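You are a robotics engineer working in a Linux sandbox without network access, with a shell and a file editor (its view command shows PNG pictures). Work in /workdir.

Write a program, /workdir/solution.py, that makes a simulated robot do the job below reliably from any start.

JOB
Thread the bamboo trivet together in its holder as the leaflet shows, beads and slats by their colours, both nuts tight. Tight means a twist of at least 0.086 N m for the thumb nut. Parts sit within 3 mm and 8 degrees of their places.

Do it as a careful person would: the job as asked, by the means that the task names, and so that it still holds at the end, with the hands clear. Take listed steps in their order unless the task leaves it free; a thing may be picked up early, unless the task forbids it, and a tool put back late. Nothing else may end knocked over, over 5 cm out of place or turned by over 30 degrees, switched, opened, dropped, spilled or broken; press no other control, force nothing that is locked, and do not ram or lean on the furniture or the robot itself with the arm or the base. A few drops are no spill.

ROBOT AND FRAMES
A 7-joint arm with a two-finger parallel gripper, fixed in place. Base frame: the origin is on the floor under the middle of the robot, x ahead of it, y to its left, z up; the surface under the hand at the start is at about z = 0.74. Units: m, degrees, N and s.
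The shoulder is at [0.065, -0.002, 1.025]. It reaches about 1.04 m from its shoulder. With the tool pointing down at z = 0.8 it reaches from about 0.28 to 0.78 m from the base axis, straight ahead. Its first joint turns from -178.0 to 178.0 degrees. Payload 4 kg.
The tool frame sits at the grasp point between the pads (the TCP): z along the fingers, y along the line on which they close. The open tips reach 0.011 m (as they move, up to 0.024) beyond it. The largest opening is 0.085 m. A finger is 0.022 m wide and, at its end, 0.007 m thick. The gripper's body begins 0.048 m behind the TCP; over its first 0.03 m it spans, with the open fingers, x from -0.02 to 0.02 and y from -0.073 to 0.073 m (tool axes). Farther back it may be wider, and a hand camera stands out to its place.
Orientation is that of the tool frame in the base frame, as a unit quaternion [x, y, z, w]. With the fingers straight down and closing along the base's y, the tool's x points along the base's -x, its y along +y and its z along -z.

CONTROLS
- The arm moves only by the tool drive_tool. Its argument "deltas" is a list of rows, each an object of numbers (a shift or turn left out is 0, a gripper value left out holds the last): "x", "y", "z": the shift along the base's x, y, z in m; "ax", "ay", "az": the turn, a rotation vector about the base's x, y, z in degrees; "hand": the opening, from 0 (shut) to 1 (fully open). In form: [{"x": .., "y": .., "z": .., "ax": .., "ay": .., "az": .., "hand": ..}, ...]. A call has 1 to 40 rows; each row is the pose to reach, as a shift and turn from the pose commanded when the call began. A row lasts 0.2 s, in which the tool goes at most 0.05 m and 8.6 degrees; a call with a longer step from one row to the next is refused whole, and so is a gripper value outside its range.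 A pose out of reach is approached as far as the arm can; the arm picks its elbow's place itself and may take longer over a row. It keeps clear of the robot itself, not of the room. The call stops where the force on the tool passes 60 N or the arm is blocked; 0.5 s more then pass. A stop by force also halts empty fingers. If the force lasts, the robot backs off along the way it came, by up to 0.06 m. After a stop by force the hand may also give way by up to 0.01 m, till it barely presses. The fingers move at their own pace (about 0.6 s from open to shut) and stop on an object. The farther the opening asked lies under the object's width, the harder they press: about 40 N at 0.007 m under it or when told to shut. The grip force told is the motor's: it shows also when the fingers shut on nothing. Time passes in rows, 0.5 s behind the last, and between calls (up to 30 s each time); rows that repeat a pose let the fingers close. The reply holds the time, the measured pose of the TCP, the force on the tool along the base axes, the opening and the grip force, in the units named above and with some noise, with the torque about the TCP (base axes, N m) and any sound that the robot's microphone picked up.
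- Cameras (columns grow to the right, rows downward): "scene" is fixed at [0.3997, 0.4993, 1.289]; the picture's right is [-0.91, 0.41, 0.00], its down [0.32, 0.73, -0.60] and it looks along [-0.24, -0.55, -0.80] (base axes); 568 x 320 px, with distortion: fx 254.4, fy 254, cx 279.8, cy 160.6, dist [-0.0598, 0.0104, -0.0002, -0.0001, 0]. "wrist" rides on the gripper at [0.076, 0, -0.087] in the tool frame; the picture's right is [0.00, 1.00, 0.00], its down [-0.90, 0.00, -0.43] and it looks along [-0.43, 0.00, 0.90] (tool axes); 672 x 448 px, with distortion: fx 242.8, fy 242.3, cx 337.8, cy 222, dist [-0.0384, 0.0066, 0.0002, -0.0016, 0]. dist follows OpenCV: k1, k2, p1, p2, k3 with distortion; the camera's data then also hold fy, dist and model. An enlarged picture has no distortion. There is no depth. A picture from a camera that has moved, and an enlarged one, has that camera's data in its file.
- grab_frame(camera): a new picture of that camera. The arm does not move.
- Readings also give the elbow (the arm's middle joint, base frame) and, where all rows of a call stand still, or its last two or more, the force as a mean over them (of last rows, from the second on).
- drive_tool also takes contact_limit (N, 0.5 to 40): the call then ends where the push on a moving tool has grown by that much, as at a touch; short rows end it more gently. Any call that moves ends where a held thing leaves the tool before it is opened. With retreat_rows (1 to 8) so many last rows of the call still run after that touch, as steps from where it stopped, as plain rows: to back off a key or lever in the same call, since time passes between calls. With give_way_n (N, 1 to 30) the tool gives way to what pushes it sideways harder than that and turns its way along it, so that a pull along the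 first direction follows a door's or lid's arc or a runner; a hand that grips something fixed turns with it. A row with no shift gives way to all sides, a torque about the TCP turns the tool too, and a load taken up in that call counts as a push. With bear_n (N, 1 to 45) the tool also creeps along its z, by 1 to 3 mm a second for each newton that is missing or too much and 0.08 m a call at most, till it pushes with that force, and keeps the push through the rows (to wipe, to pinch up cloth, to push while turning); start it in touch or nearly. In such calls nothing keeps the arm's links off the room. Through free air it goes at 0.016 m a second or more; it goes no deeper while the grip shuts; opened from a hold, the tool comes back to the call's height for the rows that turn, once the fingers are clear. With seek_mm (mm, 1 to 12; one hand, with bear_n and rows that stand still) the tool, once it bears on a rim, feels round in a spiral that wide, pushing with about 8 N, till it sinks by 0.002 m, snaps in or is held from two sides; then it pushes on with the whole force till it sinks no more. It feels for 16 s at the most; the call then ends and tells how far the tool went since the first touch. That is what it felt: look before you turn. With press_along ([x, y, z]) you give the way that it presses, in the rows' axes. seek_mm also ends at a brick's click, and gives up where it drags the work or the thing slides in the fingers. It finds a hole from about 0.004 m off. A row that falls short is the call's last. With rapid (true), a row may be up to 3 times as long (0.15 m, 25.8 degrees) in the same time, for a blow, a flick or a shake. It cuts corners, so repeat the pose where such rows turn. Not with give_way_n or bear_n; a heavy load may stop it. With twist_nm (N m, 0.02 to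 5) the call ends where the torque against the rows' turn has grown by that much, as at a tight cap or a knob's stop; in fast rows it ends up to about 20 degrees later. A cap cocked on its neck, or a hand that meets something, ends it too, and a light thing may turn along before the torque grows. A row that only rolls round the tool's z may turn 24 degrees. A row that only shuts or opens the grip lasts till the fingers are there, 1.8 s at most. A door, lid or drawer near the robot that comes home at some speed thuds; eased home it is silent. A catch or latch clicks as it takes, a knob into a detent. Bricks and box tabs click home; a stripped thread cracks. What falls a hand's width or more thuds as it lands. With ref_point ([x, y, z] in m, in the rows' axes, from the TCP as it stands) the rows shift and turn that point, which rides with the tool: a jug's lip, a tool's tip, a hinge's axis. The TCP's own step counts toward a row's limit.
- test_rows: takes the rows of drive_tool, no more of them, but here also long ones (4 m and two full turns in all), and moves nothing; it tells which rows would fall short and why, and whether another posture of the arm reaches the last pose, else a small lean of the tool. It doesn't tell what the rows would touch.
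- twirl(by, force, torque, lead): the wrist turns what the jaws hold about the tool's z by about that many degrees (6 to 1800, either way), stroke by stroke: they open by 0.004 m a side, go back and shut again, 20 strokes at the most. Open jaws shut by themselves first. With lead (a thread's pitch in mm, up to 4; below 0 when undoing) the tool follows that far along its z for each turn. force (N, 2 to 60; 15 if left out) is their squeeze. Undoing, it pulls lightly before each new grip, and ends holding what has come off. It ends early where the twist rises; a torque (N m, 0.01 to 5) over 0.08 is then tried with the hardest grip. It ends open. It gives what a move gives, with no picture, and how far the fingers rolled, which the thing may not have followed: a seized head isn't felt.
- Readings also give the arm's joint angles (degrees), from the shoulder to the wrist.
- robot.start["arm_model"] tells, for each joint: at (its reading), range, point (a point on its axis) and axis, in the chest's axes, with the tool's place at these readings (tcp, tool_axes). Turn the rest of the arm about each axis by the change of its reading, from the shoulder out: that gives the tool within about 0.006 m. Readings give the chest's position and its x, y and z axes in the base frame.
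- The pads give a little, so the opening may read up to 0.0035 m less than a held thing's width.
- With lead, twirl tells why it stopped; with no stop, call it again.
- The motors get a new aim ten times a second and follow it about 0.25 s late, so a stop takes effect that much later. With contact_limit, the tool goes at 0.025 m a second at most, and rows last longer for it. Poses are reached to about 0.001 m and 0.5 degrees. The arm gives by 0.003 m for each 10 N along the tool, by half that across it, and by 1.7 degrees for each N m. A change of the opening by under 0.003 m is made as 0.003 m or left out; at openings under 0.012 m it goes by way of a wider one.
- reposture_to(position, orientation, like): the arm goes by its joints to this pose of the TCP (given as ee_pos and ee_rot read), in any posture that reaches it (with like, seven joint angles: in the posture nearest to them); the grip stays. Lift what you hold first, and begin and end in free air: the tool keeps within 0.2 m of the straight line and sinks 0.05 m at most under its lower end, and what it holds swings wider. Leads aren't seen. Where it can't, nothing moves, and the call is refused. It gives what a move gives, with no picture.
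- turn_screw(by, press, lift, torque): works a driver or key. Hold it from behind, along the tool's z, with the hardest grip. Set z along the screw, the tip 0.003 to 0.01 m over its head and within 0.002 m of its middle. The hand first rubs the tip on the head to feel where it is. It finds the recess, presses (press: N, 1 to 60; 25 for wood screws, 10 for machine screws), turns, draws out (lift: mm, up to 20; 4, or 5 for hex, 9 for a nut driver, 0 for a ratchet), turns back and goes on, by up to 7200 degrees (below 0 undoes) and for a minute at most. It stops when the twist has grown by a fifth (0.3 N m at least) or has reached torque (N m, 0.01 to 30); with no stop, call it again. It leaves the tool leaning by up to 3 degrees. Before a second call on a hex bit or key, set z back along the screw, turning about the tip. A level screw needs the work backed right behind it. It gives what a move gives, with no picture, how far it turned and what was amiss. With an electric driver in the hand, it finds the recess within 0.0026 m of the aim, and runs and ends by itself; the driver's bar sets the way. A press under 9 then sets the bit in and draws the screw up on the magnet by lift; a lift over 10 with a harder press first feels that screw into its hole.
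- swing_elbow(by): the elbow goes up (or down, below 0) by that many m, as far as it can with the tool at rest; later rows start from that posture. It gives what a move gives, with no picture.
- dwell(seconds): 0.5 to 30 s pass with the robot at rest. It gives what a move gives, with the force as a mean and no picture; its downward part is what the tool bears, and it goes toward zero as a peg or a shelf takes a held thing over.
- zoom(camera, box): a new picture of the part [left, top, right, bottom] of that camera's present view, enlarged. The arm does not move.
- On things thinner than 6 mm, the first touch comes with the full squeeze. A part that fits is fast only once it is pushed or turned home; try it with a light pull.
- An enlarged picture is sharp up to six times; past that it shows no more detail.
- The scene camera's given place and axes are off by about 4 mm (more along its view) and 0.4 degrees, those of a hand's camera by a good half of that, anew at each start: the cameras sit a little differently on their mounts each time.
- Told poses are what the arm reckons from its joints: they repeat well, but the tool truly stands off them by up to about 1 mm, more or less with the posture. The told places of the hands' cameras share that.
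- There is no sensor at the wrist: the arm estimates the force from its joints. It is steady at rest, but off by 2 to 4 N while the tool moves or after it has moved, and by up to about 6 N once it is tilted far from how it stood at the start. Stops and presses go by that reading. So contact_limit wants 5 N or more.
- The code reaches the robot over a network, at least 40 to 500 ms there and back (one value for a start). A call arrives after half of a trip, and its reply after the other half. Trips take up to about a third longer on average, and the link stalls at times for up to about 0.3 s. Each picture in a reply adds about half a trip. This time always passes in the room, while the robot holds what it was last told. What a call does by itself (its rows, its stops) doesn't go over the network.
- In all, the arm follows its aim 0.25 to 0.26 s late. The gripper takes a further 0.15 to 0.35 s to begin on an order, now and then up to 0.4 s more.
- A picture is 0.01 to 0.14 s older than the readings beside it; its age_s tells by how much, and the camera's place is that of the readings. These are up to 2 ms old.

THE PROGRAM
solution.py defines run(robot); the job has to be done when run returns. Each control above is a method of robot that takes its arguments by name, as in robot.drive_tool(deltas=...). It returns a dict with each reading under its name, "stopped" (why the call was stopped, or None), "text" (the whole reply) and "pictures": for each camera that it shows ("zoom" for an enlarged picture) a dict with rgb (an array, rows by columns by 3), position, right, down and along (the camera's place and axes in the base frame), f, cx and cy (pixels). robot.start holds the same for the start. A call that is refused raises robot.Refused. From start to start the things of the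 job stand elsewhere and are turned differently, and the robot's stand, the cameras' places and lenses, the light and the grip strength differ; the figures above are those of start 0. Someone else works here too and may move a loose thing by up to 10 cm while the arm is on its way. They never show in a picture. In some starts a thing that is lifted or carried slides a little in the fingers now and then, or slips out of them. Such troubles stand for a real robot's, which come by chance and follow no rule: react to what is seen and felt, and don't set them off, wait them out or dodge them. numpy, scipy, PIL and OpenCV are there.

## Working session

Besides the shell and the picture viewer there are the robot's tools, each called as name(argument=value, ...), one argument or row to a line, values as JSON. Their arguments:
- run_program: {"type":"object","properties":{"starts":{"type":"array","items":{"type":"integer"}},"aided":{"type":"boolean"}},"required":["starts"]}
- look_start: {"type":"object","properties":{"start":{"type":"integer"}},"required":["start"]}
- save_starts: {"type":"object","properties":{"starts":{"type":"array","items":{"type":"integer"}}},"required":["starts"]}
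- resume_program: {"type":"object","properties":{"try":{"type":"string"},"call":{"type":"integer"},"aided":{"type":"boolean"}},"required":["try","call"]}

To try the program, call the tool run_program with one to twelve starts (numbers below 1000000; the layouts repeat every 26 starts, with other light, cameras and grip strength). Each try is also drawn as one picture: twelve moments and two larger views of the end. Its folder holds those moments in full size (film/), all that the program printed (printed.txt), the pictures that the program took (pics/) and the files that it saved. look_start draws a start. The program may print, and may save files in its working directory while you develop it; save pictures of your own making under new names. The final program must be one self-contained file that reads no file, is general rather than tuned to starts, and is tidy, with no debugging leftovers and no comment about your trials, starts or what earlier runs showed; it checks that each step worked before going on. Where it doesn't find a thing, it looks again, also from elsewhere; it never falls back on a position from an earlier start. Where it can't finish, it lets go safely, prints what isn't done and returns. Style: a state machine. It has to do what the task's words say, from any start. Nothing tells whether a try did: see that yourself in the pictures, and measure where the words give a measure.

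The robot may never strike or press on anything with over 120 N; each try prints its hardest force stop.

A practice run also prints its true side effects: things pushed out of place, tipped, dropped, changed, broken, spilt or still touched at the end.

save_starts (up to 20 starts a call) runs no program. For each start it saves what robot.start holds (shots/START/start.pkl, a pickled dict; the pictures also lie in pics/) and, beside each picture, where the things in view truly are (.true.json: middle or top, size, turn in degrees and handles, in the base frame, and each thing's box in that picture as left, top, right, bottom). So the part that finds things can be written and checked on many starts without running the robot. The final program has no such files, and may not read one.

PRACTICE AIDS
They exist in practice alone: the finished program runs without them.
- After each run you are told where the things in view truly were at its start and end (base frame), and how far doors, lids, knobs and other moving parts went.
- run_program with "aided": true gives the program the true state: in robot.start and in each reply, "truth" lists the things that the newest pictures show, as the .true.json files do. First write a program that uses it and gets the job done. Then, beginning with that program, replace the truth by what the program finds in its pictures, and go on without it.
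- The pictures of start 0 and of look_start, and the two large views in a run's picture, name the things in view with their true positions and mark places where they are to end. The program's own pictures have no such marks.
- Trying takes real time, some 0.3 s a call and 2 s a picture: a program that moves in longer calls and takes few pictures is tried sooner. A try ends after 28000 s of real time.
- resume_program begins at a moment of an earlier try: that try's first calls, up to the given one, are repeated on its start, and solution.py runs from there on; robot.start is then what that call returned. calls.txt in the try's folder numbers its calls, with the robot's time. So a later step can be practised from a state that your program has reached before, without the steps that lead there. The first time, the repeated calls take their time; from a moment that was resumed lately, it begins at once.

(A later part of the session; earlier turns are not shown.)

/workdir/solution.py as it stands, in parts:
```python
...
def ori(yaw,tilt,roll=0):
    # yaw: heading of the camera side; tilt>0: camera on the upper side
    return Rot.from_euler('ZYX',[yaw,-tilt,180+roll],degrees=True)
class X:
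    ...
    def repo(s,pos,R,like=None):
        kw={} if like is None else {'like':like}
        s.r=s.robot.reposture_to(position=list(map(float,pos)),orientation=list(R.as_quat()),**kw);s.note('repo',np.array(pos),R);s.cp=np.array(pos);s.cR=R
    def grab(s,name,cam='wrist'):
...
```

run_program(
  starts=[3,8,11,14,17,20,7,13,16,18,23,24],
  aided=true,
)

```text
start 3: the program ran to its end; ended at 74 s after 58 calls; force stops 0; side effects: none; picture: runs/013_start3/film.png
truly, at the start (base frame, m): cream bead middle [0.72, 0.035, 0.746], turned 83.0 degrees; cream bead middle [0.698, -0.038, 0.755], turned -62.0 degrees; dark slat middle [0.597, -0.53, 0.75], turned -126.0 degrees; black bead middle [0.696, 0.116, 0.747], turned -21.0 degrees; black bead middle [0.577, -0.035, 0.755], turned 173.0 degrees; pale slat middle [0.379, -0.438, 0.75], turned 143.0 degrees; cream bead middle [0.641, 0.187, 0.747], turned 139.0 degrees; cream bead middle [0.641, 0.024, 0.755], turned -65.0 degrees; dark slat middle [0.643, -0.297, 0.75], turned 78.0 degrees; black bead middle [0.574, 0.105, 0.747], turned -143.0 degrees; black bead middle [0.547, -0.037, 0.755], turned -179.0 degrees; pale slat middle [0.752, -0.431, 0.75], turned -104.0 degrees; thumb nut middle [0.357, 0.056, 0.746], turned 45.0 degrees; thumb nut middle [0.341, -0.027, 0.746], turned 154.0 degrees; trivet frame middle [0.54, -0.275, 0.827], turned -90.0 degrees
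truly, at the end (base frame, m): cream bead middle [0.72, 0.035, 0.746], turned 83.0 degrees; cream bead middle [0.698, -0.038, 0.755], turned -62.0 degrees; dark slat middle [0.597, -0.53, 0.75], turned -126.0 degrees; black bead middle [0.696, 0.116, 0.747], turned -21.0 degrees; black bead middle [0.577, -0.035, 0.755], turned 173.0 degrees; pale slat middle [0.379, -0.438, 0.75], turned 143.0 degrees; cream bead middle [0.641, 0.187, 0.747], turned 139.0 degrees; cream bead middle [0.641, 0.024, 0.755], turned -65.0 degrees; dark slat middle [0.643, -0.297, 0.75], turned 78.0 degrees; black bead middle [0.574, 0.105, 0.747], turned -143.0 degrees; black bead middle [0.547, -0.037, 0.755], turned -179.0 degrees; pale slat middle [0.752, -0.431, 0.75], turned -104.0 degrees; thumb nut middle [0.357, 0.056, 0.746], turned 45.0 degrees; thumb nut middle [0.341, -0.027, 0.746], turned 154.0 degrees; bead board middle [0.593, 0.004, 0.747], turned -86.0 degrees; trivet frame middle [0.54, -0.275, 0.827], turned -90.0 degrees

start 8: the program ran to its end; ended at 66 s after 58 calls; force stops 0; side effects: none; picture: runs/013_start8/film.png
truly, at the start (base frame, m): cream bead middle [0.648, 0.299, 0.747], turned 104.0 degrees; dark slat middle [0.436, -0.34, 0.75], turned -72.0 degrees; black bead middle [0.696, 0.237, 0.747], turned -8.0 degrees; black bead middle [0.574, 0.019, 0.747], turned 56.0 degrees; pale slat middle [0.508, -0.532, 0.75], turned 49.0 degrees; cream bead middle [0.603, 0.275, 0.747], turned -58.0 degrees; cream bead middle [0.694, -0.054, 0.747], turned -54.0 degrees; dark slat middle [0.643, -0.278, 0.75], turned -106.0 degrees; black bead middle [0.648, 0.235, 0.747], turned 53.0 degrees; black bead middle [0.545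, 0.13, 0.755], turned 0.0 degrees; pale slat middle [0.784, -0.431, 0.75], turned 35.0 degrees; thumb nut middle [0.45, 0.07, 0.746], turned 113.0 degrees; thumb nut middle [0.504, 0.084, 0.747], turned -177.0 degrees; bead board middle [0.59, 0.155, 0.747], turned -90.0 degrees
truly, at the end (base frame, m): cream bead middle [0.648, 0.299, 0.747], turned 104.0 degrees; dark slat middle [0.436, -0.34, 0.75], turned -72.0 degrees; black bead middle [0.696, 0.237, 0.747], turned -8.0 degrees; black bead middle [0.574, 0.019, 0.747], turned 56.0 degrees; pale slat middle [0.508, -0.532, 0.75], turned 49.0 degrees; cream bead middle [0.603, 0.275, 0.747], turned -58.0 degrees; cream bead middle [0.694, -0.054, 0.747], turned -54.0 degrees; dark slat middle [0.643, -0.278, 0.75], turned -106.0 degrees; black bead middle [0.648, 0.235, 0.747], turned 53.0 degrees; black bead middle [0.545, 0.13, 0.755], turned 0.0 degrees; pale slat middle [0.784, -0.431, 0.75], turned 35.0 degrees; thumb nut middle [0.45, 0.07, 0.746], turned 113.0 degrees; thumb nut middle [0.504, 0.084, 0.747], turned -177.0 degrees; bead board middle [0.59, 0.155, 0.747], turned -90.0 degrees; trivet frame middle [0.54, -0.225, 0.827], turned -90.0 degrees; leaflet middle [0.872, 0.323, 0.873], turned -90.0 degrees

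start 11: the program ran to its end; ended at 85 s after 62 calls; force stops 0; side effects: none; picture: runs/013_start11/film.png
truly, at the start (base frame, m): cream bead middle [0.711, 0.219, 0.747], turned 159.0 degrees; cream bead middle [0.685, -0.049, 0.747], turned 126.0 degrees; dark slat middle [0.595, -0.51, 0.75], turned -90.0 degrees; black bead middle [0.641, 0.189, 0.746], turned -178.0 degrees; black bead middle [0.765, -0.099, 0.747], turned 104.0 degrees; pale slat middle [0.408, -0.414, 0.75], turned -24.0 degrees; cream bead middle [0.68, 0.17, 0.755], turned 116.0 degrees; cream bead middle [0.704, 0.083, 0.755], turned -168.0 degrees; dark slat middle [0.642, -0.545, 0.75], turned 83.0 degrees; black bead middle [0.582, 0.115, 0.755], turned -39.0 degrees; black bead middle [0.578, 0.077, 0.755], turned -45.0 degrees; pale slat middle [0.785, -0.507, 0.75], turned -61.0 degrees; thumb nut middle [0.562, 0.031, 0.746], turned -178.0 degrees; thumb nut middle [0.406, -0.077, 0.746], turned -172.0 degrees; bead board middle [0.644, 0.119, 0.747], turned -91.0 degrees; leaflet middle [0.924, 0.255, 0.873], turned -90.0 degrees
truly, at the end (base frame, m): cream bead middle [0.711, 0.219, 0.747], turned 159.0 degrees; cream bead middle [0.685, -0.049, 0.747], turned 126.0 degrees; dark slat middle [0.595, -0.51, 0.75], turned -90.0 degrees; black bead middle [0.641, 0.189, 0.746], turned -178.0 degrees; black bead middle [0.765, -0.099, 0.747], turned 104.0 degrees; pale slat middle [0.408, -0.414, 0.75], turned -24.0 degrees; cream bead middle [0.68, 0.17, 0.755], turned 116.0 degrees; cream bead middle [0.704, 0.083, 0.755], turned -168.0 degrees; dark slat middle [0.642, -0.545, 0.75], turned 83.0 degrees; black bead middle [0.582,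 0.115, 0.755], turned -39.0 degrees; black bead middle [0.578, 0.077, 0.755], turned -45.0 degrees; pale slat middle [0.785, -0.507, 0.75], turned -61.0 degrees; thumb nut middle [0.562, 0.031, 0.746], turned -178.0 degrees; bead board middle [0.644, 0.119, 0.747], turned -91.0 degrees; trivet frame middle [0.59, -0.275, 0.827], turned -90.0 degrees; leaflet middle [0.924, 0.255, 0.873], turned -90.0 degrees

start 14: the program ran to its end; ended at 75 s after 58 calls; force stops 0; side effects: none; picture: runs/013_start14/film.png
truly, at the start (base frame, m): cream bead middle [0.705, 0.377, 0.747], turned 170.0 degrees; cream bead middle [0.713, 0.182, 0.746], turned 176.0 degrees; dark slat middle [0.543, -0.372, 0.75], turned -15.0 degrees; black bead middle [0.612, 0.309, 0.755], turned 113.0 degrees; black bead middle [0.64, 0.23, 0.755], turned 0.0 degrees; pale slat middle [0.457, -0.179, 0.75], turned -98.0 degrees; cream bead middle [0.649, 0.376, 0.747], turned 45.0 degrees; cream bead middle [0.69, 0.098, 0.747], turned 144.0 degrees; dark slat middle [0.775, -0.258, 0.75], turned -74.0 degrees; black bead middle [0.443, 0.328, 0.747], turned 99.0 degrees; black bead middle [0.578, 0.247, 0.755], turned 170.0 degrees; pale slat middle [0.669, -0.17, 0.75], turned 64.0 degrees; thumb nut middle [0.361, 0.234, 0.746], turned -143.0 degrees; thumb nut middle [0.381, 0.17, 0.746], turned 89.0 degrees; trivet frame middle [0.59, -0.125, 0.827], turned -90.0 degrees; bead board middle [0.64, 0.255, 0.747], turned -90.0 degrees
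truly, at the end (base frame, m): cream bead middle [0.705, 0.377, 0.747], turned 170.0 degrees; cream bead middle [0.713, 0.182, 0.746], turned 176.0 degrees; dark slat middle [0.543, -0.372, 0.75], turned -15.0 degrees; black bead middle [0.612, 0.309, 0.755], turned 113.0 degrees; black bead middle [0.64, 0.23, 0.755], turned 0.0 degrees; cream bead middle [0.649, 0.376, 0.747], turned 45.0 degrees; cream bead middle [0.69, 0.098, 0.747], turned 144.0 degrees; dark slat middle [0.775, -0.258, 0.75], turned -74.0 degrees; black bead middle [0.443, 0.328, 0.747], turned 99.0 degrees; black bead middle [0.578, 0.247, 0.755], turned 170.0 degrees; pale slat middle [0.669, -0.17, 0.75], turned 64.0 degrees; thumb nut middle [0.361, 0.234, 0.746], turned -143.0 degrees; thumb nut middle [0.381, 0.17, 0.746], turned 89.0 degrees; bead board middle [0.64, 0.255, 0.747], turned -90.0 degrees; long divider middle [0.631, 0.715, 0.764], turned -90.0 degrees

start 17: the program ran to its end; ended at 85 s after 62 calls; force stops 0; side effects: none; picture: runs/013_start17/film.png
truly, at the start (base frame, m): cream bead middle [0.769, 0.172, 0.746], turned -92.0 degrees; cream bead middle [0.79, -0.005, 0.747], turned -53.0 degrees; dark slat middle [0.546, -0.419, 0.75], turned -90.0 degrees; black bead middle [0.64, 0.18, 0.755], turned 0.0 degrees; black bead middle [0.648, 0.121, 0.755], turned -92.0 degrees; pale slat middle [0.37, -0.409, 0.75], turned -159.0 degrees; cream bead middle [0.659, 0.281, 0.747], turned -102.0 degrees; cream bead middle [0.752, 0.135, 0.755], turned -159.0 degrees; dark slat middle [0.635, -0.442, 0.75], turned -96.0 degrees; black bead middle [0.481, 0.214, 0.747], turned 25.0 degrees; black bead middle [0.615, 0.126, 0.755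], turned -143.0 degrees; pale slat middle [0.739, -0.333, 0.75], turned -74.0 degrees; thumb nut middle [0.653, 0.235, 0.746], turned -58.0 degrees; thumb nut middle [0.457, -0.011, 0.746], turned -153.0 degrees; bead board middle [0.64, 0.155, 0.747], turned -90.0 degrees; trivet frame middle [0.59, -0.225, 0.827], turned -90.0 degrees
truly, at the end (base frame, m): cream bead middle [0.769, 0.172, 0.746], turned -92.0 degrees; cream bead middle [0.79, -0.005, 0.747], turned -53.0 degrees; dark slat middle [0.546, -0.419, 0.75], turned -90.0 degrees; pale slat middle [0.37, -0.409, 0.75], turned -159.0 degrees; cream bead middle [0.659, 0.281, 0.747], turned -102.0 degrees; cream bead middle [0.752, 0.135, 0.755], turned -159.0 degrees; dark slat middle [0.635, -0.442, 0.75], turned -96.0 degrees; pale slat middle [0.739, -0.333, 0.75], turned -74.0 degrees; thumb nut middle [0.653, 0.235, 0.746], turned -58.0 degrees; thumb nut middle [0.457, -0.011, 0.746], turned -153.0 degrees; bead board middle [0.64, 0.155, 0.747], turned -90.0 degrees; leaflet middle [0.924, 0.305, 0.873], turned -90.0 degrees; long divider middle [0.631, 0.615, 0.764], turned -90.0 degrees; short divider middle [0.595, 0.615, 0.764], turned -90.0 degrees; slotted block middle [0.595, 0.615, 0.748], turned -90.0 degrees; short divider middle [0.559, 0.615, 0.764], turned -90.0 degrees

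start 20: the program ran to its end; ended at 60 s after 58 calls; force stops 0; side effects: none; picture: runs/013_start20/film.png
truly, at the start (base frame, m): cream bead middle [0.776, 0.252, 0.747], turned 141.0 degrees; cream bead middle [0.781, 0.073, 0.747], turned -31.0 degrees; dark slat middle [0.595, -0.439, 0.75], turned 116.0 degrees; black bead middle [0.613, 0.27, 0.755], turned 150.0 degrees; black bead middle [0.652, 0.107, 0.747], turned -163.0 degrees; pale slat middle [0.373, -0.273, 0.75], turned 70.0 degrees; cream bead middle [0.688, 0.225, 0.755], turned -90.0 degrees; cream bead middle [0.55, 0.027, 0.747], turned -133.0 degrees; dark slat middle [0.714, -0.387, 0.75], turned -64.0 degrees; black bead middle [0.579, 0.242, 0.755], turned -112.0 degrees; black bead middle [0.677, -0.048, 0.747], turned -122.0 degrees; pale slat middle [0.792, -0.218, 0.75], turned 112.0 degrees; thumb nut middle [0.491, 0.28, 0.748], turned 91.0 degrees; thumb nut middle [0.494, 0.012, 0.746], turned 40.0 degrees
truly, at the end (base frame, m): cream bead middle [0.776, 0.252, 0.747], turned 141.0 degrees; cream bead middle [0.781, 0.073, 0.747], turned -31.0 degrees; black bead middle [0.613, 0.27, 0.755], turned 150.0 degrees; black bead middle [0.652, 0.107, 0.747], turned -163.0 degrees; pale slat middle [0.373, -0.273, 0.75], turned 70.0 degrees; cream bead middle [0.688, 0.225, 0.755], turned -90.0 degrees; cream bead middle [0.55, 0.027, 0.747], turned -133.0 degrees; dark slat middle [0.714, -0.387, 0.75], turned -64.0 degrees; black bead middle [0.579, 0.242, 0.755], turned -112.0 degrees; black bead middle [0.677, -0.048, 0.747], turned -122.0 degrees; pale slat middle [0.792, -0.218, 0.75], turned 112.0 degrees; thumb nut middle [0.491,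 0.28, 0.748], turned 91.0 degrees; thumb nut middle [0.494, 0.012, 0.746], turned 40.0 degrees; bead board middle [0.624, 0.234, 0.747], turned -91.0 degrees; trivet frame middle [0.59, -0.175, 0.827], turned -90.0 degrees; leaflet middle [0.918, 0.369, 0.873], turned -90.0 degrees

start 7: the program ran to its end; ended at 73 s after 58 calls; force stops 0; side effects: none; picture: runs/013_start7/film.png
truly, at the start (base frame, m): cream bead middle [0.752, 0.256, 0.747], turned 174.0 degrees; dark slat middle [0.566, -0.33, 0.75], turned 97.0 degrees; black bead middle [0.649, 0.247, 0.747], turned 51.0 degrees; black bead middle [0.69, 0.13, 0.755], turned 0.0 degrees; pale slat middle [0.491, -0.35, 0.75], turned 111.0 degrees; cream bead middle [0.732, 0.205, 0.755], turned -9.0 degrees; cream bead middle [0.622, 0.052, 0.747], turned 129.0 degrees; dark slat middle [0.658, -0.402, 0.75], turned 59.0 degrees; black bead middle [0.645, 0.18, 0.755], turned 0.0 degrees; black bead middle [0.661, 0.115, 0.755], turned 56.0 degrees; pale slat middle [0.851, -0.214, 0.75], turned -126.0 degrees; thumb nut middle [0.497, 0.19, 0.746], turned 165.0 degrees; thumb nut middle [0.51, 0.095, 0.746], turned 25.0 degrees; bead board middle [0.69, 0.155, 0.747], turned -90.0 degrees
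truly, at the end (base frame, m): cream bead middle [0.752, 0.256, 0.747], turned 174.0 degrees; cream bead middle [0.737, -0.013, 0.747], turned -89.0 degrees; dark slat middle [0.566, -0.33, 0.75], turned 97.0 degrees; black bead middle [0.649, 0.247, 0.747], turned 51.0 degrees; black bead middle [0.69, 0.13, 0.755], turned 0.0 degrees; pale slat middle [0.491, -0.35, 0.75], turned 111.0 degrees; cream bead middle [0.732, 0.205, 0.755], turned -9.0 degrees; cream bead middle [0.622, 0.052, 0.747], turned 129.0 degrees; dark slat middle [0.658, -0.402, 0.75], turned 59.0 degrees; black bead middle [0.645, 0.18, 0.755], turned 0.0 degrees; black bead middle [0.661, 0.115, 0.755], turned 56.0 degrees; pale slat middle [0.851, -0.214, 0.75], turned -126.0 degrees; thumb nut middle [0.497, 0.19, 0.746], turned 165.0 degrees; thumb nut middle [0.51, 0.095, 0.746], turned 25.0 degrees; bead board middle [0.69, 0.155, 0.747], turned -90.0 degrees; trivet frame middle [0.64, -0.225, 0.827], turned -90.0 degrees

start 13: the program ran to its end; ended at 70 s after 58 calls; force stops 0; side effects: none; picture: runs/013_start13/film.png
truly, at the start (base frame, m): cream bead middle [0.696, 0.179, 0.755], turned 95.0 degrees; cream bead middle [0.676, 0.127, 0.755], turned 41.0 degrees; dark slat middle [0.557, -0.383, 0.75], turned -73.0 degrees; black bead middle [0.639, 0.213, 0.755], turned 163.0 degrees; black bead middle [0.593, 0.173, 0.755], turned -24.0 degrees; pale slat middle [0.47, -0.345, 0.75], turned -91.0 degrees; cream bead middle [0.694, 0.396, 0.747], turned 126.0 degrees; cream bead middle [0.633, 0.128, 0.755], turned -27.0 degrees; dark slat middle [0.622, -0.34, 0.75], turned 89.0 degrees; black bead middle [0.537, 0.263, 0.755], turned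 -168.0 degrees; black bead middle [0.536, 0.179, 0.755], turned -115.0 degrees; pale slat middle [0.751, -0.276, 0.75], turned 54.0 degrees; thumb nut middle [0.339, 0.216, 0.746], turned -53.0 degrees; thumb nut middle [0.496, 0.303, 0.746], turned 51.0 degrees; trivet frame middle [0.54, -0.125, 0.827], turned -90.0 degrees; bead board middle [0.604, 0.171, 0.747], turned -117.0 degrees
truly, at the end (base frame, m): cream bead middle [0.696, 0.179, 0.755], turned 95.0 degrees; cream bead middle [0.676, 0.127, 0.755], turned 41.0 degrees; dark slat middle [0.557, -0.383, 0.75], turned -73.0 degrees; black bead middle [0.639, 0.213, 0.755], turned 163.0 degrees; black bead middle [0.593, 0.173, 0.755], turned -24.0 degrees; pale slat middle [0.47, -0.345, 0.75], turned -91.0 degrees; cream bead middle [0.694, 0.396, 0.747], turned 126.0 degrees; cream bead middle [0.633, 0.128, 0.755], turned -27.0 degrees; dark slat middle [0.622, -0.34, 0.75], turned 89.0 degrees; black bead middle [0.537, 0.263, 0.755], turned -168.0 degrees; black bead middle [0.536, 0.179, 0.755], turned -115.0 degrees; thumb nut middle [0.339, 0.216, 0.746], turned -53.0 degrees; thumb nut middle [0.496, 0.303, 0.746], turned 51.0 degrees; bead board middle [0.604, 0.171, 0.747], turned -117.0 degrees; leaflet middle [0.852, 0.402, 0.873], turned -90.0 degrees; short divider middle [0.509, 0.715, 0.764], turned -90.0 degrees

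start 16: the program ran to its end; ended at 57 s after 58 calls; force stops 0; side effects: none; picture: runs/013_start16/film.png
truly, at the start (base frame, m): cream bead middle [0.92, 0.151, 0.747], turned -153.0 degrees; cream bead middle [0.718, 0.201, 0.755], turned 155.0 degrees; dark slat middle [0.59, -0.363, 0.75], turned -87.0 degrees; black bead middle [0.544, 0.146, 0.747], turned 103.0 degrees; pale slat middle [0.494, -0.101, 0.75], turned 110.0 degrees; cream bead middle [0.685, 0.28, 0.755], turned 0.0 degrees; cream bead middle [0.788, 0.048, 0.747], turned 159.0 degrees; dark slat middle [0.515, -0.347, 0.75], turned -62.0 degrees; black bead middle [0.595, 0.28, 0.755], turned 0.0 degrees; black bead middle [0.565, 0.037, 0.747], turned -74.0 degrees; pale slat middle [0.678, -0.439, 0.75], turned 118.0 degrees; thumb nut middle [0.494, 0.295, 0.746], turned 28.0 degrees; thumb nut middle [0.55, 0.23, 0.754], turned 0.0 degrees; bead board middle [0.64, 0.255, 0.747], turned -90.0 degrees; trivet frame middle [0.59, -0.125, 0.827], turned -90.0 degrees
truly, at the end (base frame, m): cream bead middle [0.718, 0.201, 0.755], turned 155.0 degrees; black bead middle [0.64, 0.28, 0.755], turned 0.0 degrees; black bead middle [0.544, 0.146, 0.747], turned 103.0 degrees; cream bead middle [0.685, 0.28, 0.755], turned 0.0 degrees; black bead middle [0.595, 0.28, 0.755], turned 0.0 degrees; thumb nut middle [0.494, 0.295, 0.746], turned 28.0 degrees; thumb nut middle [0.55, 0.23, 0.754], turned 0.0 degrees; bead board middle [0.64, 0.255, 0.747], turned -90.0 degrees; short divider middle [0.559, 0.715, 0.764], turned -90.0 degrees; short divider middle [0.595, 0.715, 0.764], turned -90.0 degrees; slotted block middle [0.595, 0.715, 0.748], turned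 -90.0 degrees; leaflet middle [0.924, 0.405, 0.873], turned -90.0 degrees

start 18: the program ran to its end; ended at 60 s after 58 calls; force stops 0; side effects: none; picture: runs/013_start18/film.png
truly, at the start (base frame, m): cream bead middle [0.719, 0.207, 0.747], turned -31.0 degrees; cream bead middle [0.813, -0.02, 0.747], turned -85.0 degrees; dark slat middle [0.671, -0.342, 0.75], turned -108.0 degrees; black bead middle [0.52, 0.184, 0.755], turned 29.0 degrees; black bead middle [0.534, 0.124, 0.755], turned 103.0 degrees; pale slat middle [0.426, -0.415, 0.75], turned -88.0 degrees; cream bead middle [0.593, 0.15, 0.755], turned 0.0 degrees; cream bead middle [0.572, 0.108, 0.755], turned -118.0 degrees; dark slat middle [0.544, -0.428, 0.75], turned 62.0 degrees; black bead middle [0.496, 0.214, 0.755], turned -19.0 degrees; black bead middle [0.474, 0.045, 0.747], turned -60.0 degrees; pale slat middle [0.78, -0.454, 0.75], turned 178.0 degrees; thumb nut middle [0.454, 0.229, 0.754], turned -19.0 degrees; thumb nut middle [0.453, -0.061, 0.746], turned 71.0 degrees; bead board middle [0.531, 0.176, 0.747], turned -109.0 degrees
truly, at the end (base frame, m): cream bead middle [0.719, 0.207, 0.747], turned -31.0 degrees; dark slat middle [0.671, -0.342, 0.75], turned -108.0 degrees; black bead middle [0.534, 0.124, 0.755], turned 103.0 degrees; pale slat middle [0.426, -0.415, 0.75], turned -88.0 degrees; cream bead middle [0.593, 0.15, 0.755], turned 0.0 degrees; cream bead middle [0.572, 0.108, 0.755], turned -118.0 degrees; dark slat middle [0.544, -0.428, 0.75], turned 62.0 degrees; black bead middle [0.496, 0.214, 0.755], turned -19.0 degrees; pale slat middle [0.78, -0.454, 0.75], turned 178.0 degrees; thumb nut middle [0.454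, 0.229, 0.754], turned -19.0 degrees; bead board middle [0.531, 0.176, 0.747], turned -109.0 degrees; short divider middle [0.509, 0.615, 0.764], turned -90.0 degrees; leaflet middle [0.87, 0.32, 0.873], turned -92.0 degrees; short divider middle [0.545, 0.615, 0.764], turned -90.0 degrees; slotted block middle [0.545, 0.615, 0.748], turned -90.0 degrees; long divider middle [0.581, 0.615, 0.764], turned -90.0 degrees

start 23: the program ran to its end; ended at 78 s after 58 calls; force stops 0; side effects: none; picture: runs/013_start23/film.png
truly, at the start (base frame, m): cream bead middle [0.759, 0.301, 0.747], turned 76.0 degrees; cream bead middle [0.746, 0.111, 0.747], turned -157.0 degrees; dark slat middle [0.598, -0.384, 0.75], turned -90.0 degrees; black bead middle [0.612, 0.309, 0.747], turned -2.0 degrees; black bead middle [0.645, 0.212, 0.755], turned -59.0 degrees; pale slat middle [0.384, -0.339, 0.75], turned -51.0 degrees; cream bead middle [0.719, 0.302, 0.747], turned 17.0 degrees; cream bead middle [0.723, 0.169, 0.755], turned -82.0 degrees; dark slat middle [0.678, -0.369, 0.75], turned -126.0 degrees; black bead middle [0.525, 0.292, 0.747], turned -149.0 degrees; black bead middle [0.638, 0.049, 0.747], turned -129.0 degrees; pale slat middle [0.805, -0.137, 0.75], turned 174.0 degrees; thumb nut middle [0.526, 0.254, 0.754], turned 166.0 degrees; thumb nut middle [0.537, 0.217, 0.754], turned -95.0 degrees; bead board middle [0.64, 0.205, 0.747], turned -90.0 degrees
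truly, at the end (base frame, m): cream bead middle [0.759, 0.301, 0.747], turned 76.0 degrees; cream bead middle [0.746, 0.111, 0.747], turned -157.0 degrees; dark slat middle [0.598, -0.384, 0.75], turned -90.0 degrees; black bead middle [0.612, 0.309, 0.747], turned -2.0 degrees; black bead middle [0.645, 0.212, 0.755], turned -59.0 degrees; pale slat middle [0.384, -0.339, 0.75], turned -51.0 degrees; cream bead middle [0.719, 0.302, 0.747], turned 17.0 degrees; cream bead middle [0.723, 0.169, 0.755], turned -82.0 degrees; black bead middle [0.525, 0.292, 0.747], turned -149.0 degrees; black bead middle [0.638, 0.049, 0.747], turned -129.0 degrees; pale slat middle [0.805, -0.137, 0.75], turned 174.0 degrees; thumb nut middle [0.526, 0.254, 0.754], turned 166.0 degrees; thumb nut middle [0.537, 0.217, 0.754], turned -95.0 degrees; bead board middle [0.64, 0.205, 0.747], turned -90.0 degrees; leaflet middle [0.894, 0.315, 0.873], turned -89.0 degrees; trivet frame middle [0.59, -0.175, 0.827], turned -90.0 degrees

start 24: the program ran to its end; ended at 76 s after 58 calls; force stops 0; side effects: none; picture: runs/013_start24/film.png
truly, at the start (base frame, m): cream bead middle [0.644, 0.295, 0.747], turned 8.0 degrees; cream bead middle [0.738, -0.003, 0.747], turned 173.0 degrees; dark slat middle [0.508, -0.363, 0.75], turned -92.0 degrees; black bead middle [0.583, 0.063, 0.755], turned 27.0 degrees; pale slat middle [0.513, -0.54, 0.75], turned 110.0 degrees; cream bead middle [0.704, 0.264, 0.747], turned 124.0 degrees; cream bead middle [0.606, 0.082, 0.755], turned 142.0 degrees; dark slat middle [0.638, -0.424, 0.75], turned -95.0 degrees; black bead middle [0.52, 0.087, 0.755], turned 27.0 degrees; black bead middle [0.523, 0.051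, 0.755], turned 25.0 degrees; pale slat middle [0.731, -0.441, 0.75], turned 95.0 degrees; thumb nut middle [0.467, 0.049, 0.754], turned 84.0 degrees; thumb nut middle [0.499, -0.005, 0.754], turned 16.0 degrees; bead board middle [0.571, 0.085, 0.747], turned -63.0 degrees; trivet frame middle [0.59, -0.225, 0.827], turned -90.0 degrees
truly, at the end (base frame, m): cream bead middle [0.644, 0.295, 0.747], turned 8.0 degrees; cream bead middle [0.738, -0.003, 0.747], turned 173.0 degrees; dark slat middle [0.508, -0.363, 0.75], turned -92.0 degrees; black bead middle [0.732, 0.205, 0.747], turned -35.0 degrees; black bead middle [0.583, 0.063, 0.755], turned 27.0 degrees; pale slat middle [0.513, -0.54, 0.75], turned 110.0 degrees; cream bead middle [0.606, 0.082, 0.755], turned 142.0 degrees; dark slat middle [0.638, -0.424, 0.75], turned -95.0 degrees; black bead middle [0.52, 0.087, 0.755], turned 27.0 degrees; black bead middle [0.523, 0.051, 0.755], turned 25.0 degrees; pale slat middle [0.731, -0.441, 0.75], turned 95.0 degrees; thumb nut middle [0.467, 0.049, 0.754], turned 84.0 degrees; thumb nut middle [0.499, -0.005, 0.754], turned 16.0 degrees; bead board middle [0.571, 0.085, 0.747], turned -63.0 degrees; trivet frame middle [0.59, -0.225, 0.827], turned -90.0 degrees; leaflet middle [0.873, 0.195, 0.873], turned -94.0 degrees
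```

```bash
cd /workdir; python3 -c "
import glob,cv2,numpy as np
T=[]
for f in sorted(glob.glob('runs/01[23]*/leaf.png')):
    a=cv2.resize(cv2.imread(f),(420,280),interpolation=cv2.INTER_AREA);a=np.clip(a*(220/np.percentile(a,90)),0,255).astype('uint8');cv2.putText(a,f.split('/')[1],(3,270),0,.5,(0,0,255));T.append(a)
cv2.imwrite('dev/a.png',np.vstack([np.hstack(T[i:i+4]) for i in range(0,16,4)]))"
```

```text
(no output)
```

View /workdir/dev/a.png

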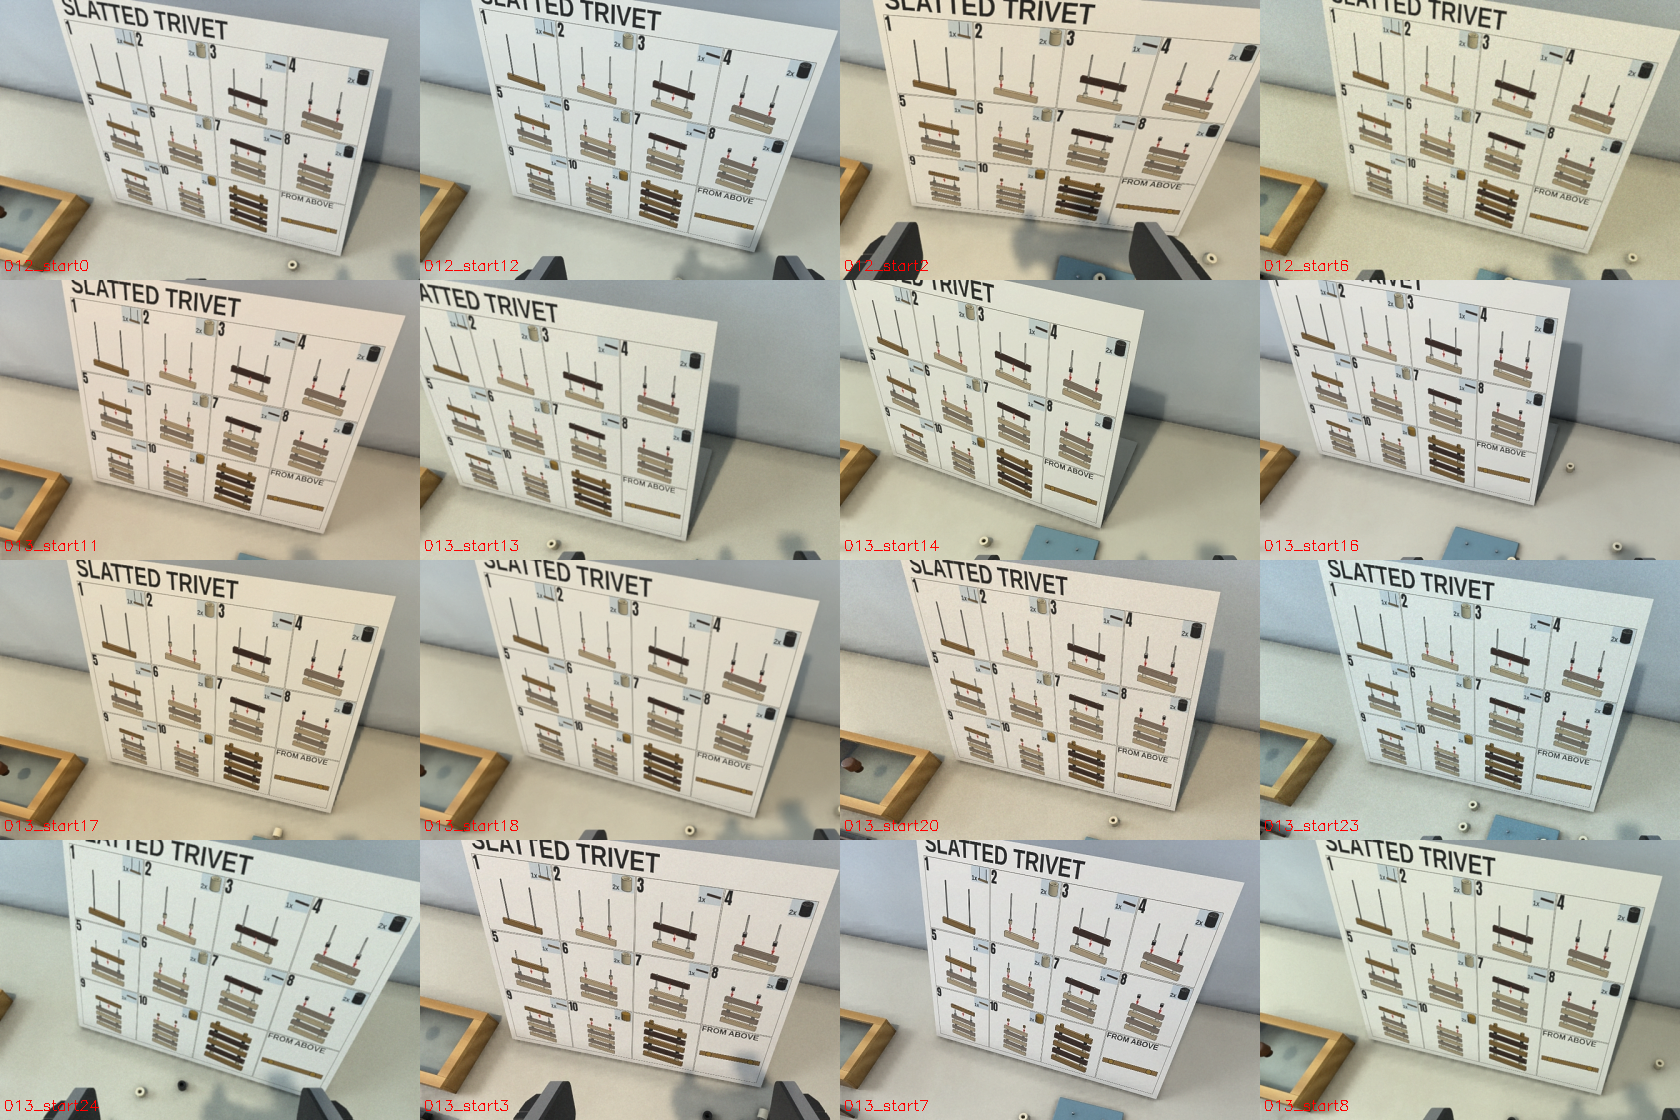

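```bash
mkdir -p /workdir/dev/src; cd /workdir/dev
cat > src/a_head.py <<'E'
"""Threads the slatted bamboo trivet together in its holder and tightens both thumb nuts.

Everything is found with the wrist camera by fitting the outlines of the known parts to the
pictures. Units are metres, degrees and newtons; poses are given in the robot's base frame.
"""
from dataclasses import dataclass
from enum import Enum, auto
from itertools import product

import cv2
import numpy as np
from scipy import ndimage, optimize
from scipy.spatial.transform import Rotation

# ------------------------------------------------------------------------------------ the kit

CREAM, BLACK, DARK, PALE, NUT = "cream bead", "black bead", "dark slat", "pale slat", "thumb nut"
LEAFLET_STEPS = (CREAM, DARK, BLACK, PALE, CREAM, DARK, BLACK, PALE, NUT)

TABLE = 0.740
BOARD_TOP = TABLE + 0.008
FRAME_TOP = TABLE + 0.026          # upper face of the slat that carries the rods
ROD_TIP = TABLE + 0.169
ROD_SHOULDER = TABLE + 0.156       # the thread ends here in a small step
ROD_OFFSET = 0.055                 # of either rod, and of a slat's holes, from the middle

X, Y, Z = np.eye(3)


# ----------------------------------------------------------------------------------- geometry

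def unit(v):
    return v / np.linalg.norm(v)


def turn(vector):
    """Rotation matrix for a rotation vector in degrees."""
    return cv2.Rodrigues(np.radians(np.asarray(vector, float)))[0]


def heading(v):
    return np.degrees(np.arctan2(v[1], v[0]))


def angle_between(a, b):
    return np.degrees(np.arctan2(np.linalg.norm(np.cross(a, b)), a @ b))


def wrap(angle, period=360.0):
    return (angle + period / 2) % period - period / 2


def at_height(p, z):
    return np.array([p[0], p[1], z])


def gap(a, b):
    """Level distance between two points."""
    return np.hypot(a[0] - b[0], a[1] - b[1])


@dataclass(eq=False)
class Pose:
    p: np.ndarray
    r: np.ndarray

    def place(self, points):
        return np.asarray(points) @ self.r.T + self.p

    def local(self, points):
        return (np.asarray(points) - self.p) @ self.r

    def __matmul__(self, other):
        return Pose(self.place(other.p), self.r @ other.r)

    def inverse(self):
        return Pose(-self.p @ self.r, self.r.T)

    def shifted(self, by):
        return Pose(self.p + by, self.r)


def level(p, yaw=0.0):
    return Pose(np.array(p, float), turn(yaw * Z))


E
cat > src/b_outline.py <<'E'
# ----------------------------------------------------------------------------------- outlines
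# An outline function takes the eye's place in the thing's own frame and returns the edges that
# show from there, as an array of short segments (count x 2 ends x 3).

def stroke(a, b, count):
    ends = np.linspace(np.asarray(a, float), np.asarray(b, float), count + 1)
    return np.stack([ends[:-1], ends[1:]], axis=1)


def ring(radius, z, x=0.0, count=40):
    angles = np.linspace(0, 2 * np.pi, count + 1)
    radius = radius / np.cos(np.pi / count)
    ends = np.column_stack([x + radius * np.cos(angles), radius * np.sin(angles), np.full(count + 1, z)])
    return np.stack([ends[:-1], ends[1:]], axis=1)


def faces_eye(rim, eye):
    middle = rim.mean(axis=1)[:, :2]
    return np.sum((eye[:2] - middle) * middle, axis=1) > 0


def flanks(eye, radius, low, high, count=8):
    """The two lines that bound an upright cylinder's wall."""
    distance = np.hypot(eye[0], eye[1])
    if distance <= 1.5 * radius:
        return []
    angles = np.arctan2(eye[1], eye[0]) + np.array([1, -1]) * np.arccos(radius / distance)
    return [stroke((x, y, low), (x, y, high), count)
            for x, y in zip(radius * np.cos(angles), radius * np.sin(angles))]


def cylinder_edges(eye, radius, half, top_rings=(), bottom_rings=(), rounding=0.00015):
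    edges = flanks(eye, radius, -0.9 * half, 0.9 * half)
    rim_radius = radius - rounding * bool(edges)
    for side, rings in ((1, top_rings), (-1, bottom_rings)):
        rim = ring(rim_radius, side * (half - rounding))
        if side * eye[2] > half:
            edges += [rim] + [ring(r, side * (half - depth), count=24) for r, depth in rings]
        else:
            edges.append(rim[faces_eye(rim, eye)])
    return np.concatenate(edges)


def box_edges(eye, half, centre=(0.0, 0.0, 0.0), spacing=0.003):
    half, eye = np.asarray(half), eye - centre
    edges = [np.zeros((0, 2, 3))]
    for along, (a, b) in enumerate(((1, 2), (0, 2), (0, 1))):
        for sa, sb in product((1, -1), repeat=2):
            if sa * eye[a] > half[a] or sb * eye[b] > half[b]:
                ends = np.zeros((2, 3))
                ends[:, a], ends[:, b], ends[:, along] = sa, sb, (-1, 1)
                edges.append(stroke(*(ends * half + centre), max(6, int(2 * half[along] / spacing))))
    return np.concatenate(edges)


def bead_outline(eye):
    mouth = ((0.0030, 0.001),)
    return cylinder_edges(eye, 0.007, 0.007, mouth, mouth)


def nut_outline(eye):
    return cylinder_edges(eye, 0.0075, 0.0065)


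def slat_outline(eye):
    face = 0.010 * np.sign(eye[2])
    holes = [ring(0.0033, face, x, 20) for x in (ROD_OFFSET, -ROD_OFFSET) if abs(eye[2]) > 0.010]
    return np.concatenate([box_edges(eye, (0.079, 0.007, 0.010))] + holes)


def rod_outline(eye):
    """A rod's end, with the origin in the middle of its flat tip."""
    collar = ring(0.0025, -0.0018, count=32)
    hidden = faces_eye(collar, eye) & (np.hypot(eye[0], eye[1]) > 0.3 * eye[2])
    return np.concatenate([ring(0.0015, 0.0, count=24), collar[~hidden]]
                          + flanks(eye, 0.0025, -0.022, -0.002, 10))


def pads_outline(eye):
    """The fully opened finger pads, in the tool frame."""
    return np.concatenate([box_edges(eye, (0.011, 0.0033, 0.0187), (0.0, side * 0.0458, -0.0077), 0.001)
                           for side in (1, -1)])


E
cat > src/c_view.py <<'E'
# ----------------------------------------------------------------------------------- pictures

def blur(image, sigma):
    return cv2.GaussianBlur(image, (0, 0), sigma)


def pick(image, pixels, outside=0.0):
    """Interpolated values of an image at a list or a grid of (column, row) places."""
    grid = np.ascontiguousarray(pixels if pixels.ndim == 3 else pixels[None], np.float32)
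    values = cv2.remap(image, grid, None, cv2.INTER_LINEAR, borderValue=(outside,) * 4)
    return values if pixels.ndim == 3 else values[0]


def slopes(tone, sigma):
    """The three entries of the colour structure tensor."""
    smooth = blur(tone, sigma)
    gx, gy = (cv2.Sobel(smooth, cv2.CV_32F, dx, 1 - dx, scale=1 / 8) for dx in (1, 0))
    return (gx * gx).sum(axis=2), (gy * gy).sum(axis=2), (gx * gy).sum(axis=2)


class View:
    """A picture without distortion, with the pose of its camera (x right, y down, z ahead)."""

    TO_TONE = np.array([[1 / 3, 1 / 3, 1 / 3], [1, -1, 0], [0, 1, -1]], np.float32)

    def __init__(self, rgb, camera, f, centre):
        self.rgb, self.camera, self.f, self.centre = rgb, camera, f, np.array(centre, float)
        self.size = np.array(rgb.shape[1::-1])
        self.tone = np.log(rgb.astype(np.float32) + 20) @ self.TO_TONE.T   # light, red, yellow
        self._fields = {}

    def project(self, points):
        q = self.camera.local(points)
        return self.f * q[..., :2] / np.maximum(q[..., 2:], 1e-3) + self.centre

    def ray(self, pixel):
        return self.camera.r @ unit(np.append((np.asarray(pixel) - self.centre) / self.f, 1.0))

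    def on_plane(self, pixel, point, normal=Z):
        ray = self.ray(pixel)
        return self.camera.p + ray * ((point - self.camera.p) @ normal) / (ray @ normal)

    def holds(self, pixels, margin=2):
        return np.all((pixels >= margin) & (pixels <= self.size - 1 - margin), axis=-1)

    def shows(self, point, radius=0.0):
        return bool(self.holds(self.project(point), 2 + radius / self.pixel_size(point)))

    def pixel_size(self, point):
        return max(self.camera.local(point)[2], 1e-3) / self.f

    def tones(self, points):
        pixels = self.project(points)
        pixels = pixels[self.holds(pixels)]
        return pick(self.tone, pixels) if len(pixels) else np.zeros((0, 3))

    def field(self, sigma):
        """Edge directions as doubled angles, about one long on clear edges whatever their contrast."""
        if sigma not in self._fields:
            xx, yy, xy = slopes(self.tone, sigma)
            energy = xx + yy
            norm = 0.5 * energy + blur(energy, 2.0 * sigma) + 3.0 * np.percentile(energy[::3, ::3], 40) + 1e-9
            self._fields[sigma] = np.dstack([(xx - yy) / norm, 2 * xy / norm]).astype(np.float32)
        return self._fields[sigma]

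    def trace(self, segments):
        """Middles, doubled normal directions and lengths of segments in this picture."""
        ends = self.project(segments)
        dx, dy = (ends[:, 1] - ends[:, 0]).T
        square = dx * dx + dy * dy + 1e-9
        return ends.mean(axis=1), np.column_stack([dy * dy - dx * dx, -2 * dx * dy]) / square[:, None], square ** 0.5

    def support(self, segments, sigma):
        """How much of the segments' length lies on edges, and how much of it is in view."""
        middles, directions, lengths = self.trace(segments)
        lengths = lengths * self.holds(middles)
        return lengths @ np.sum(pick(self.field(sigma), middles) * directions, axis=1), lengths.sum()


def match(outline, pose, views, sigma=1.2):
    """How well the outline lies on the pictures' edges: about 1 if wholly, 0 if not at all."""
    sums = np.sum([v.support(pose.place(outline(pose.local(v.camera.p))), sigma) for v in views], axis=0)
    return sums[0] / max(sums[1], 1.0)


def slide(outline, pose, view, reach, sigma=1.5, normal=Z):
    """Tries every shift within reach across the normal; returns the best score and pose."""
    middles, directions, lengths = view.trace(pose.place(outline(pose.local(view.camera.p))))
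    origin = view.project(pose.p)
    steps = int(np.ceil(reach / view.pixel_size(pose.p)))
    cells = np.round(middles).astype(int)
    low, span = cells.min(axis=0), np.ptp(cells, axis=0) + 1
    stencil = np.zeros((span[1], span[0], 2), np.float32)
    np.add.at(stencil, tuple((cells - low).T[::-1]), directions * (lengths / lengths.sum())[:, None])
    shift = np.float32([[1, 0, steps - low[0]], [0, 1, steps - low[1]]])
    window = cv2.warpAffine(view.field(sigma), shift, tuple(map(int, span + 2 * steps)), flags=cv2.INTER_NEAREST)
    _, score, _, best = cv2.minMaxLoc(cv2.matchTemplate(window, stencil, cv2.TM_CCORR))
    return score, Pose(view.on_plane(origin + best - steps, pose.p, normal), pose.r)


def fit(outline, pose, views, shifts=(X, Y), turns=(), sigmas=(2.5, 1.2)):
    """Refines a pose along and about the given axes; returns the score and the pose."""
    shifts, turns = np.reshape(shifts, (-1, 3)), np.reshape(turns, (-1, 3))
    count = len(shifts) + len(turns)
    for sigma in sigmas:
        edges = [outline(pose.local(v.camera.p)) for v in views]

        def moved(q, start=pose):
            return Pose(start.p + 0.001 * q[:len(shifts)] @ shifts, turn(q[len(shifts):] @ turns) @ start.r)

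        def pixels(q):
            return np.concatenate([v.project(moved(q).place(e[:, 0])) for v, e in zip(views, edges)])

        def misfit(q):
            trial = moved(q * scale)
            sums = np.sum([v.support(trial.place(e), sigma) for v, e in zip(views, edges)], axis=0)
            return -sums[0] / max(sums[1], 1.0)

        rest = pixels(np.zeros(count))
        scale = np.array([sigma / max(np.linalg.norm(pixels(q) - rest, axis=1).mean(), 0.1) for q in np.eye(count)])
        simplex = np.vstack([np.zeros(count), 0.8 * np.eye(count)])
        best = optimize.minimize(misfit, simplex[0], method="Nelder-Mead",
                                 options={"initial_simplex": simplex, "xatol": 0.04, "fatol": 1e-3})
        pose = moved(best.x * scale)
    return -best.fun, pose


E
cat > data.py <<'E'
import glob,pickle,cv2,numpy as np,os
G={'__name__':'sol'}
import types,sys
def lib(files='[a-h]_*'):
    m=types.ModuleType('sol');sys.modules['sol']=m
    src=''.join(open(f).read() for f in sorted(glob.glob(f'/workdir/dev/src/{files}.py')))
    open('/tmp/sol_lib.py','w').write(src)
    exec(compile(src,'/tmp/sol_lib.py','exec'),m.__dict__);return m
S=lib()
globals().update({k:v for k,v in S.__dict__.items() if not k.startswith('__')})
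RUNS=sorted(glob.glob('/workdir/runs/01[23]_*'),key=lambda d:int(d.split('start')[-1]))
class Run:
    def __init__(s,d):
        s.d=d;s.n=int(d.split('start')[-1]);s.meta=pickle.load(open(d+'/data.pkl','rb'));s.mount=Pose(np.zeros(3),np.eye(3))
        s.known=pickle.load(open(d+'/known.pkl','rb')) if os.path.exists(d+'/known.pkl') else []
        if os.path.exists('/workdir/dev/mounts.pkl'):
            m=pickle.load(open('/workdir/dev/mounts.pkl','rb')).get(s.n)
            if m: s.mount=Pose(*m)
    def view(s,n,raw=False):
        p=s.meta[n];rgb=cv2.imread(f'{s.d}/{n}.png')[...,::-1].copy()
        cam=Pose(np.array(p['position']),Rotation.from_matrix(np.column_stack([p['right'],p['down'],p['along']])).as_matrix())
        if 'dist' in p:
            K=np.array([[p['f'],0,p['cx']],[0,p['fy'],p['cy']],[0,0,1]]);K2=K.copy();K2[1,1]=p['f']
            rgb=cv2.undistort(rgb,K,np.array(p['dist']),None,K2)
        return View(rgb,cam if raw else cam@s.mount,p['f'],(p['cx'],p['cy']))
    def tool(s,n):
        st=s.meta[n]['state'];return Pose(np.array(st['ee_pos']),Rotation.from_quat(st['ee_rot']).as_matrix())
    def things(s,name): return [t for t in s.known if name in t['name']]
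def draw(v,items,crop=None,scale=1,g=0.8):
    im=cv2.resize((255*(v.rgb[...,::-1]/255.)**g).astype(np.uint8),None,fx=scale,fy=scale,interpolation=cv2.INTER_CUBIC)
    for it in items:
        o,pose=it[:2];col=it[2] if len(it)>2 else (0,255,0)
        for a,b in (v.project(pose.place(o(pose.local(v.camera.p))))+.5)*scale-.5:
            a,b=a+(b-a)*.3,a+(b-a)*.7
            if abs(a).max()<1e4: cv2.line(im,tuple((a*16).astype(int)),tuple((b*16).astype(int)),col,1,cv2.LINE_AA,4)
    if crop:
        c=v.project(items[0][1].p)*scale;im=cv2.getRectSubPix(im,crop,tuple(map(float,np.round(c))))
    return im
def sheet(T,cols,name='/workdir/dev/a.png'):
    T=list(T)
    while len(T)%cols:T.append(T[0]*0)
    cv2.imwrite(name,np.vstack([np.hstack(T[i:i+cols]) for i in range(0,len(T),cols)]))
def label(im,t): cv2.putText(im,str(t),(3,13),0,.42,(0,255,255),1);return im
np.set_printoptions(precision=2,suppress=True,linewidth=170)
E
cat > t1.py <<'E'
from data import *
r=Run(RUNS[2]);T=[]
v=r.view('fing2',True);t=r.tool('fing2')
s,p=slide(pads_outline,t,v,0.008,2.5,v.camera.r[:,2]);s,p=fit(pads_outline,p,[v],np.eye(3),[unit(t.p-v.camera.p)]);print(s,t.local(p.p)*1000)
im=draw(v,[(pads_outline,p)],scale=2,g=.5)[240:720]
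im=np.hstack([im[:,:340],im[:,-340:]])
F=np.array(r.things('frame')[0]['centre']);F[2]=.909
for n,dy in(('midL',.055),('midR',-.055),('rodL',.055),('rodR',-.055)):
    v=r.view(n);s,p=slide(rod_outline,level(F+dy*Y),v,.008);s,p=fit(rod_outline,p,[v]);print(n,s,(p.p-F-dy*Y)*1000);T.append(draw(v,[(rod_outline,p)],(240,240),3))
for n in('A1','B1','A3','B3'):
    t=r.meta[n]['part'];o=nut_outline if 'nut' in t['name'] else bead_outline
    v=r.view(n);s,p=slide(o,level(t['centre']),v,.008);s,p=fit(o,p,[v]);print(n,s,(p.p-t['centre'])*1000);T.append(draw(v,[(o,p)],(240,240),2))
cv2.imwrite('a.png',np.hstack([im,np.vstack([np.hstack(T[:4]),np.hstack(T[4:])])]))
E
time python3 t1.py
```

```text
0.5390662103796922 [-0.09 -2.37  0.57]
midL 0.9596473044722998 [3.32 0.62 0.  ]
midR 0.878424827782805 [4.36 5.45 0.  ]
rodL 0.7858849493019205 [1.77 1.65 0.  ]
rodR 0.8014437723232716 [2.08 1.54 0.  ]
A1 0.9193488054540682 [0.38 2.22 0.  ]
B1 0.8227871362182906 [1.52 1.9  0.  ]Traceback (most recent call last):
  File "/workdir/dev/t1.py", line 11, in <module>
    t=r.meta[n]['part'];o=nut_outline if 'nut' in t['name'] else bead_outline
      ~~~~~~^^^
KeyError: 'A3'

real	0m0.957s
user	0m0.996s
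sys	0m0.119s
```

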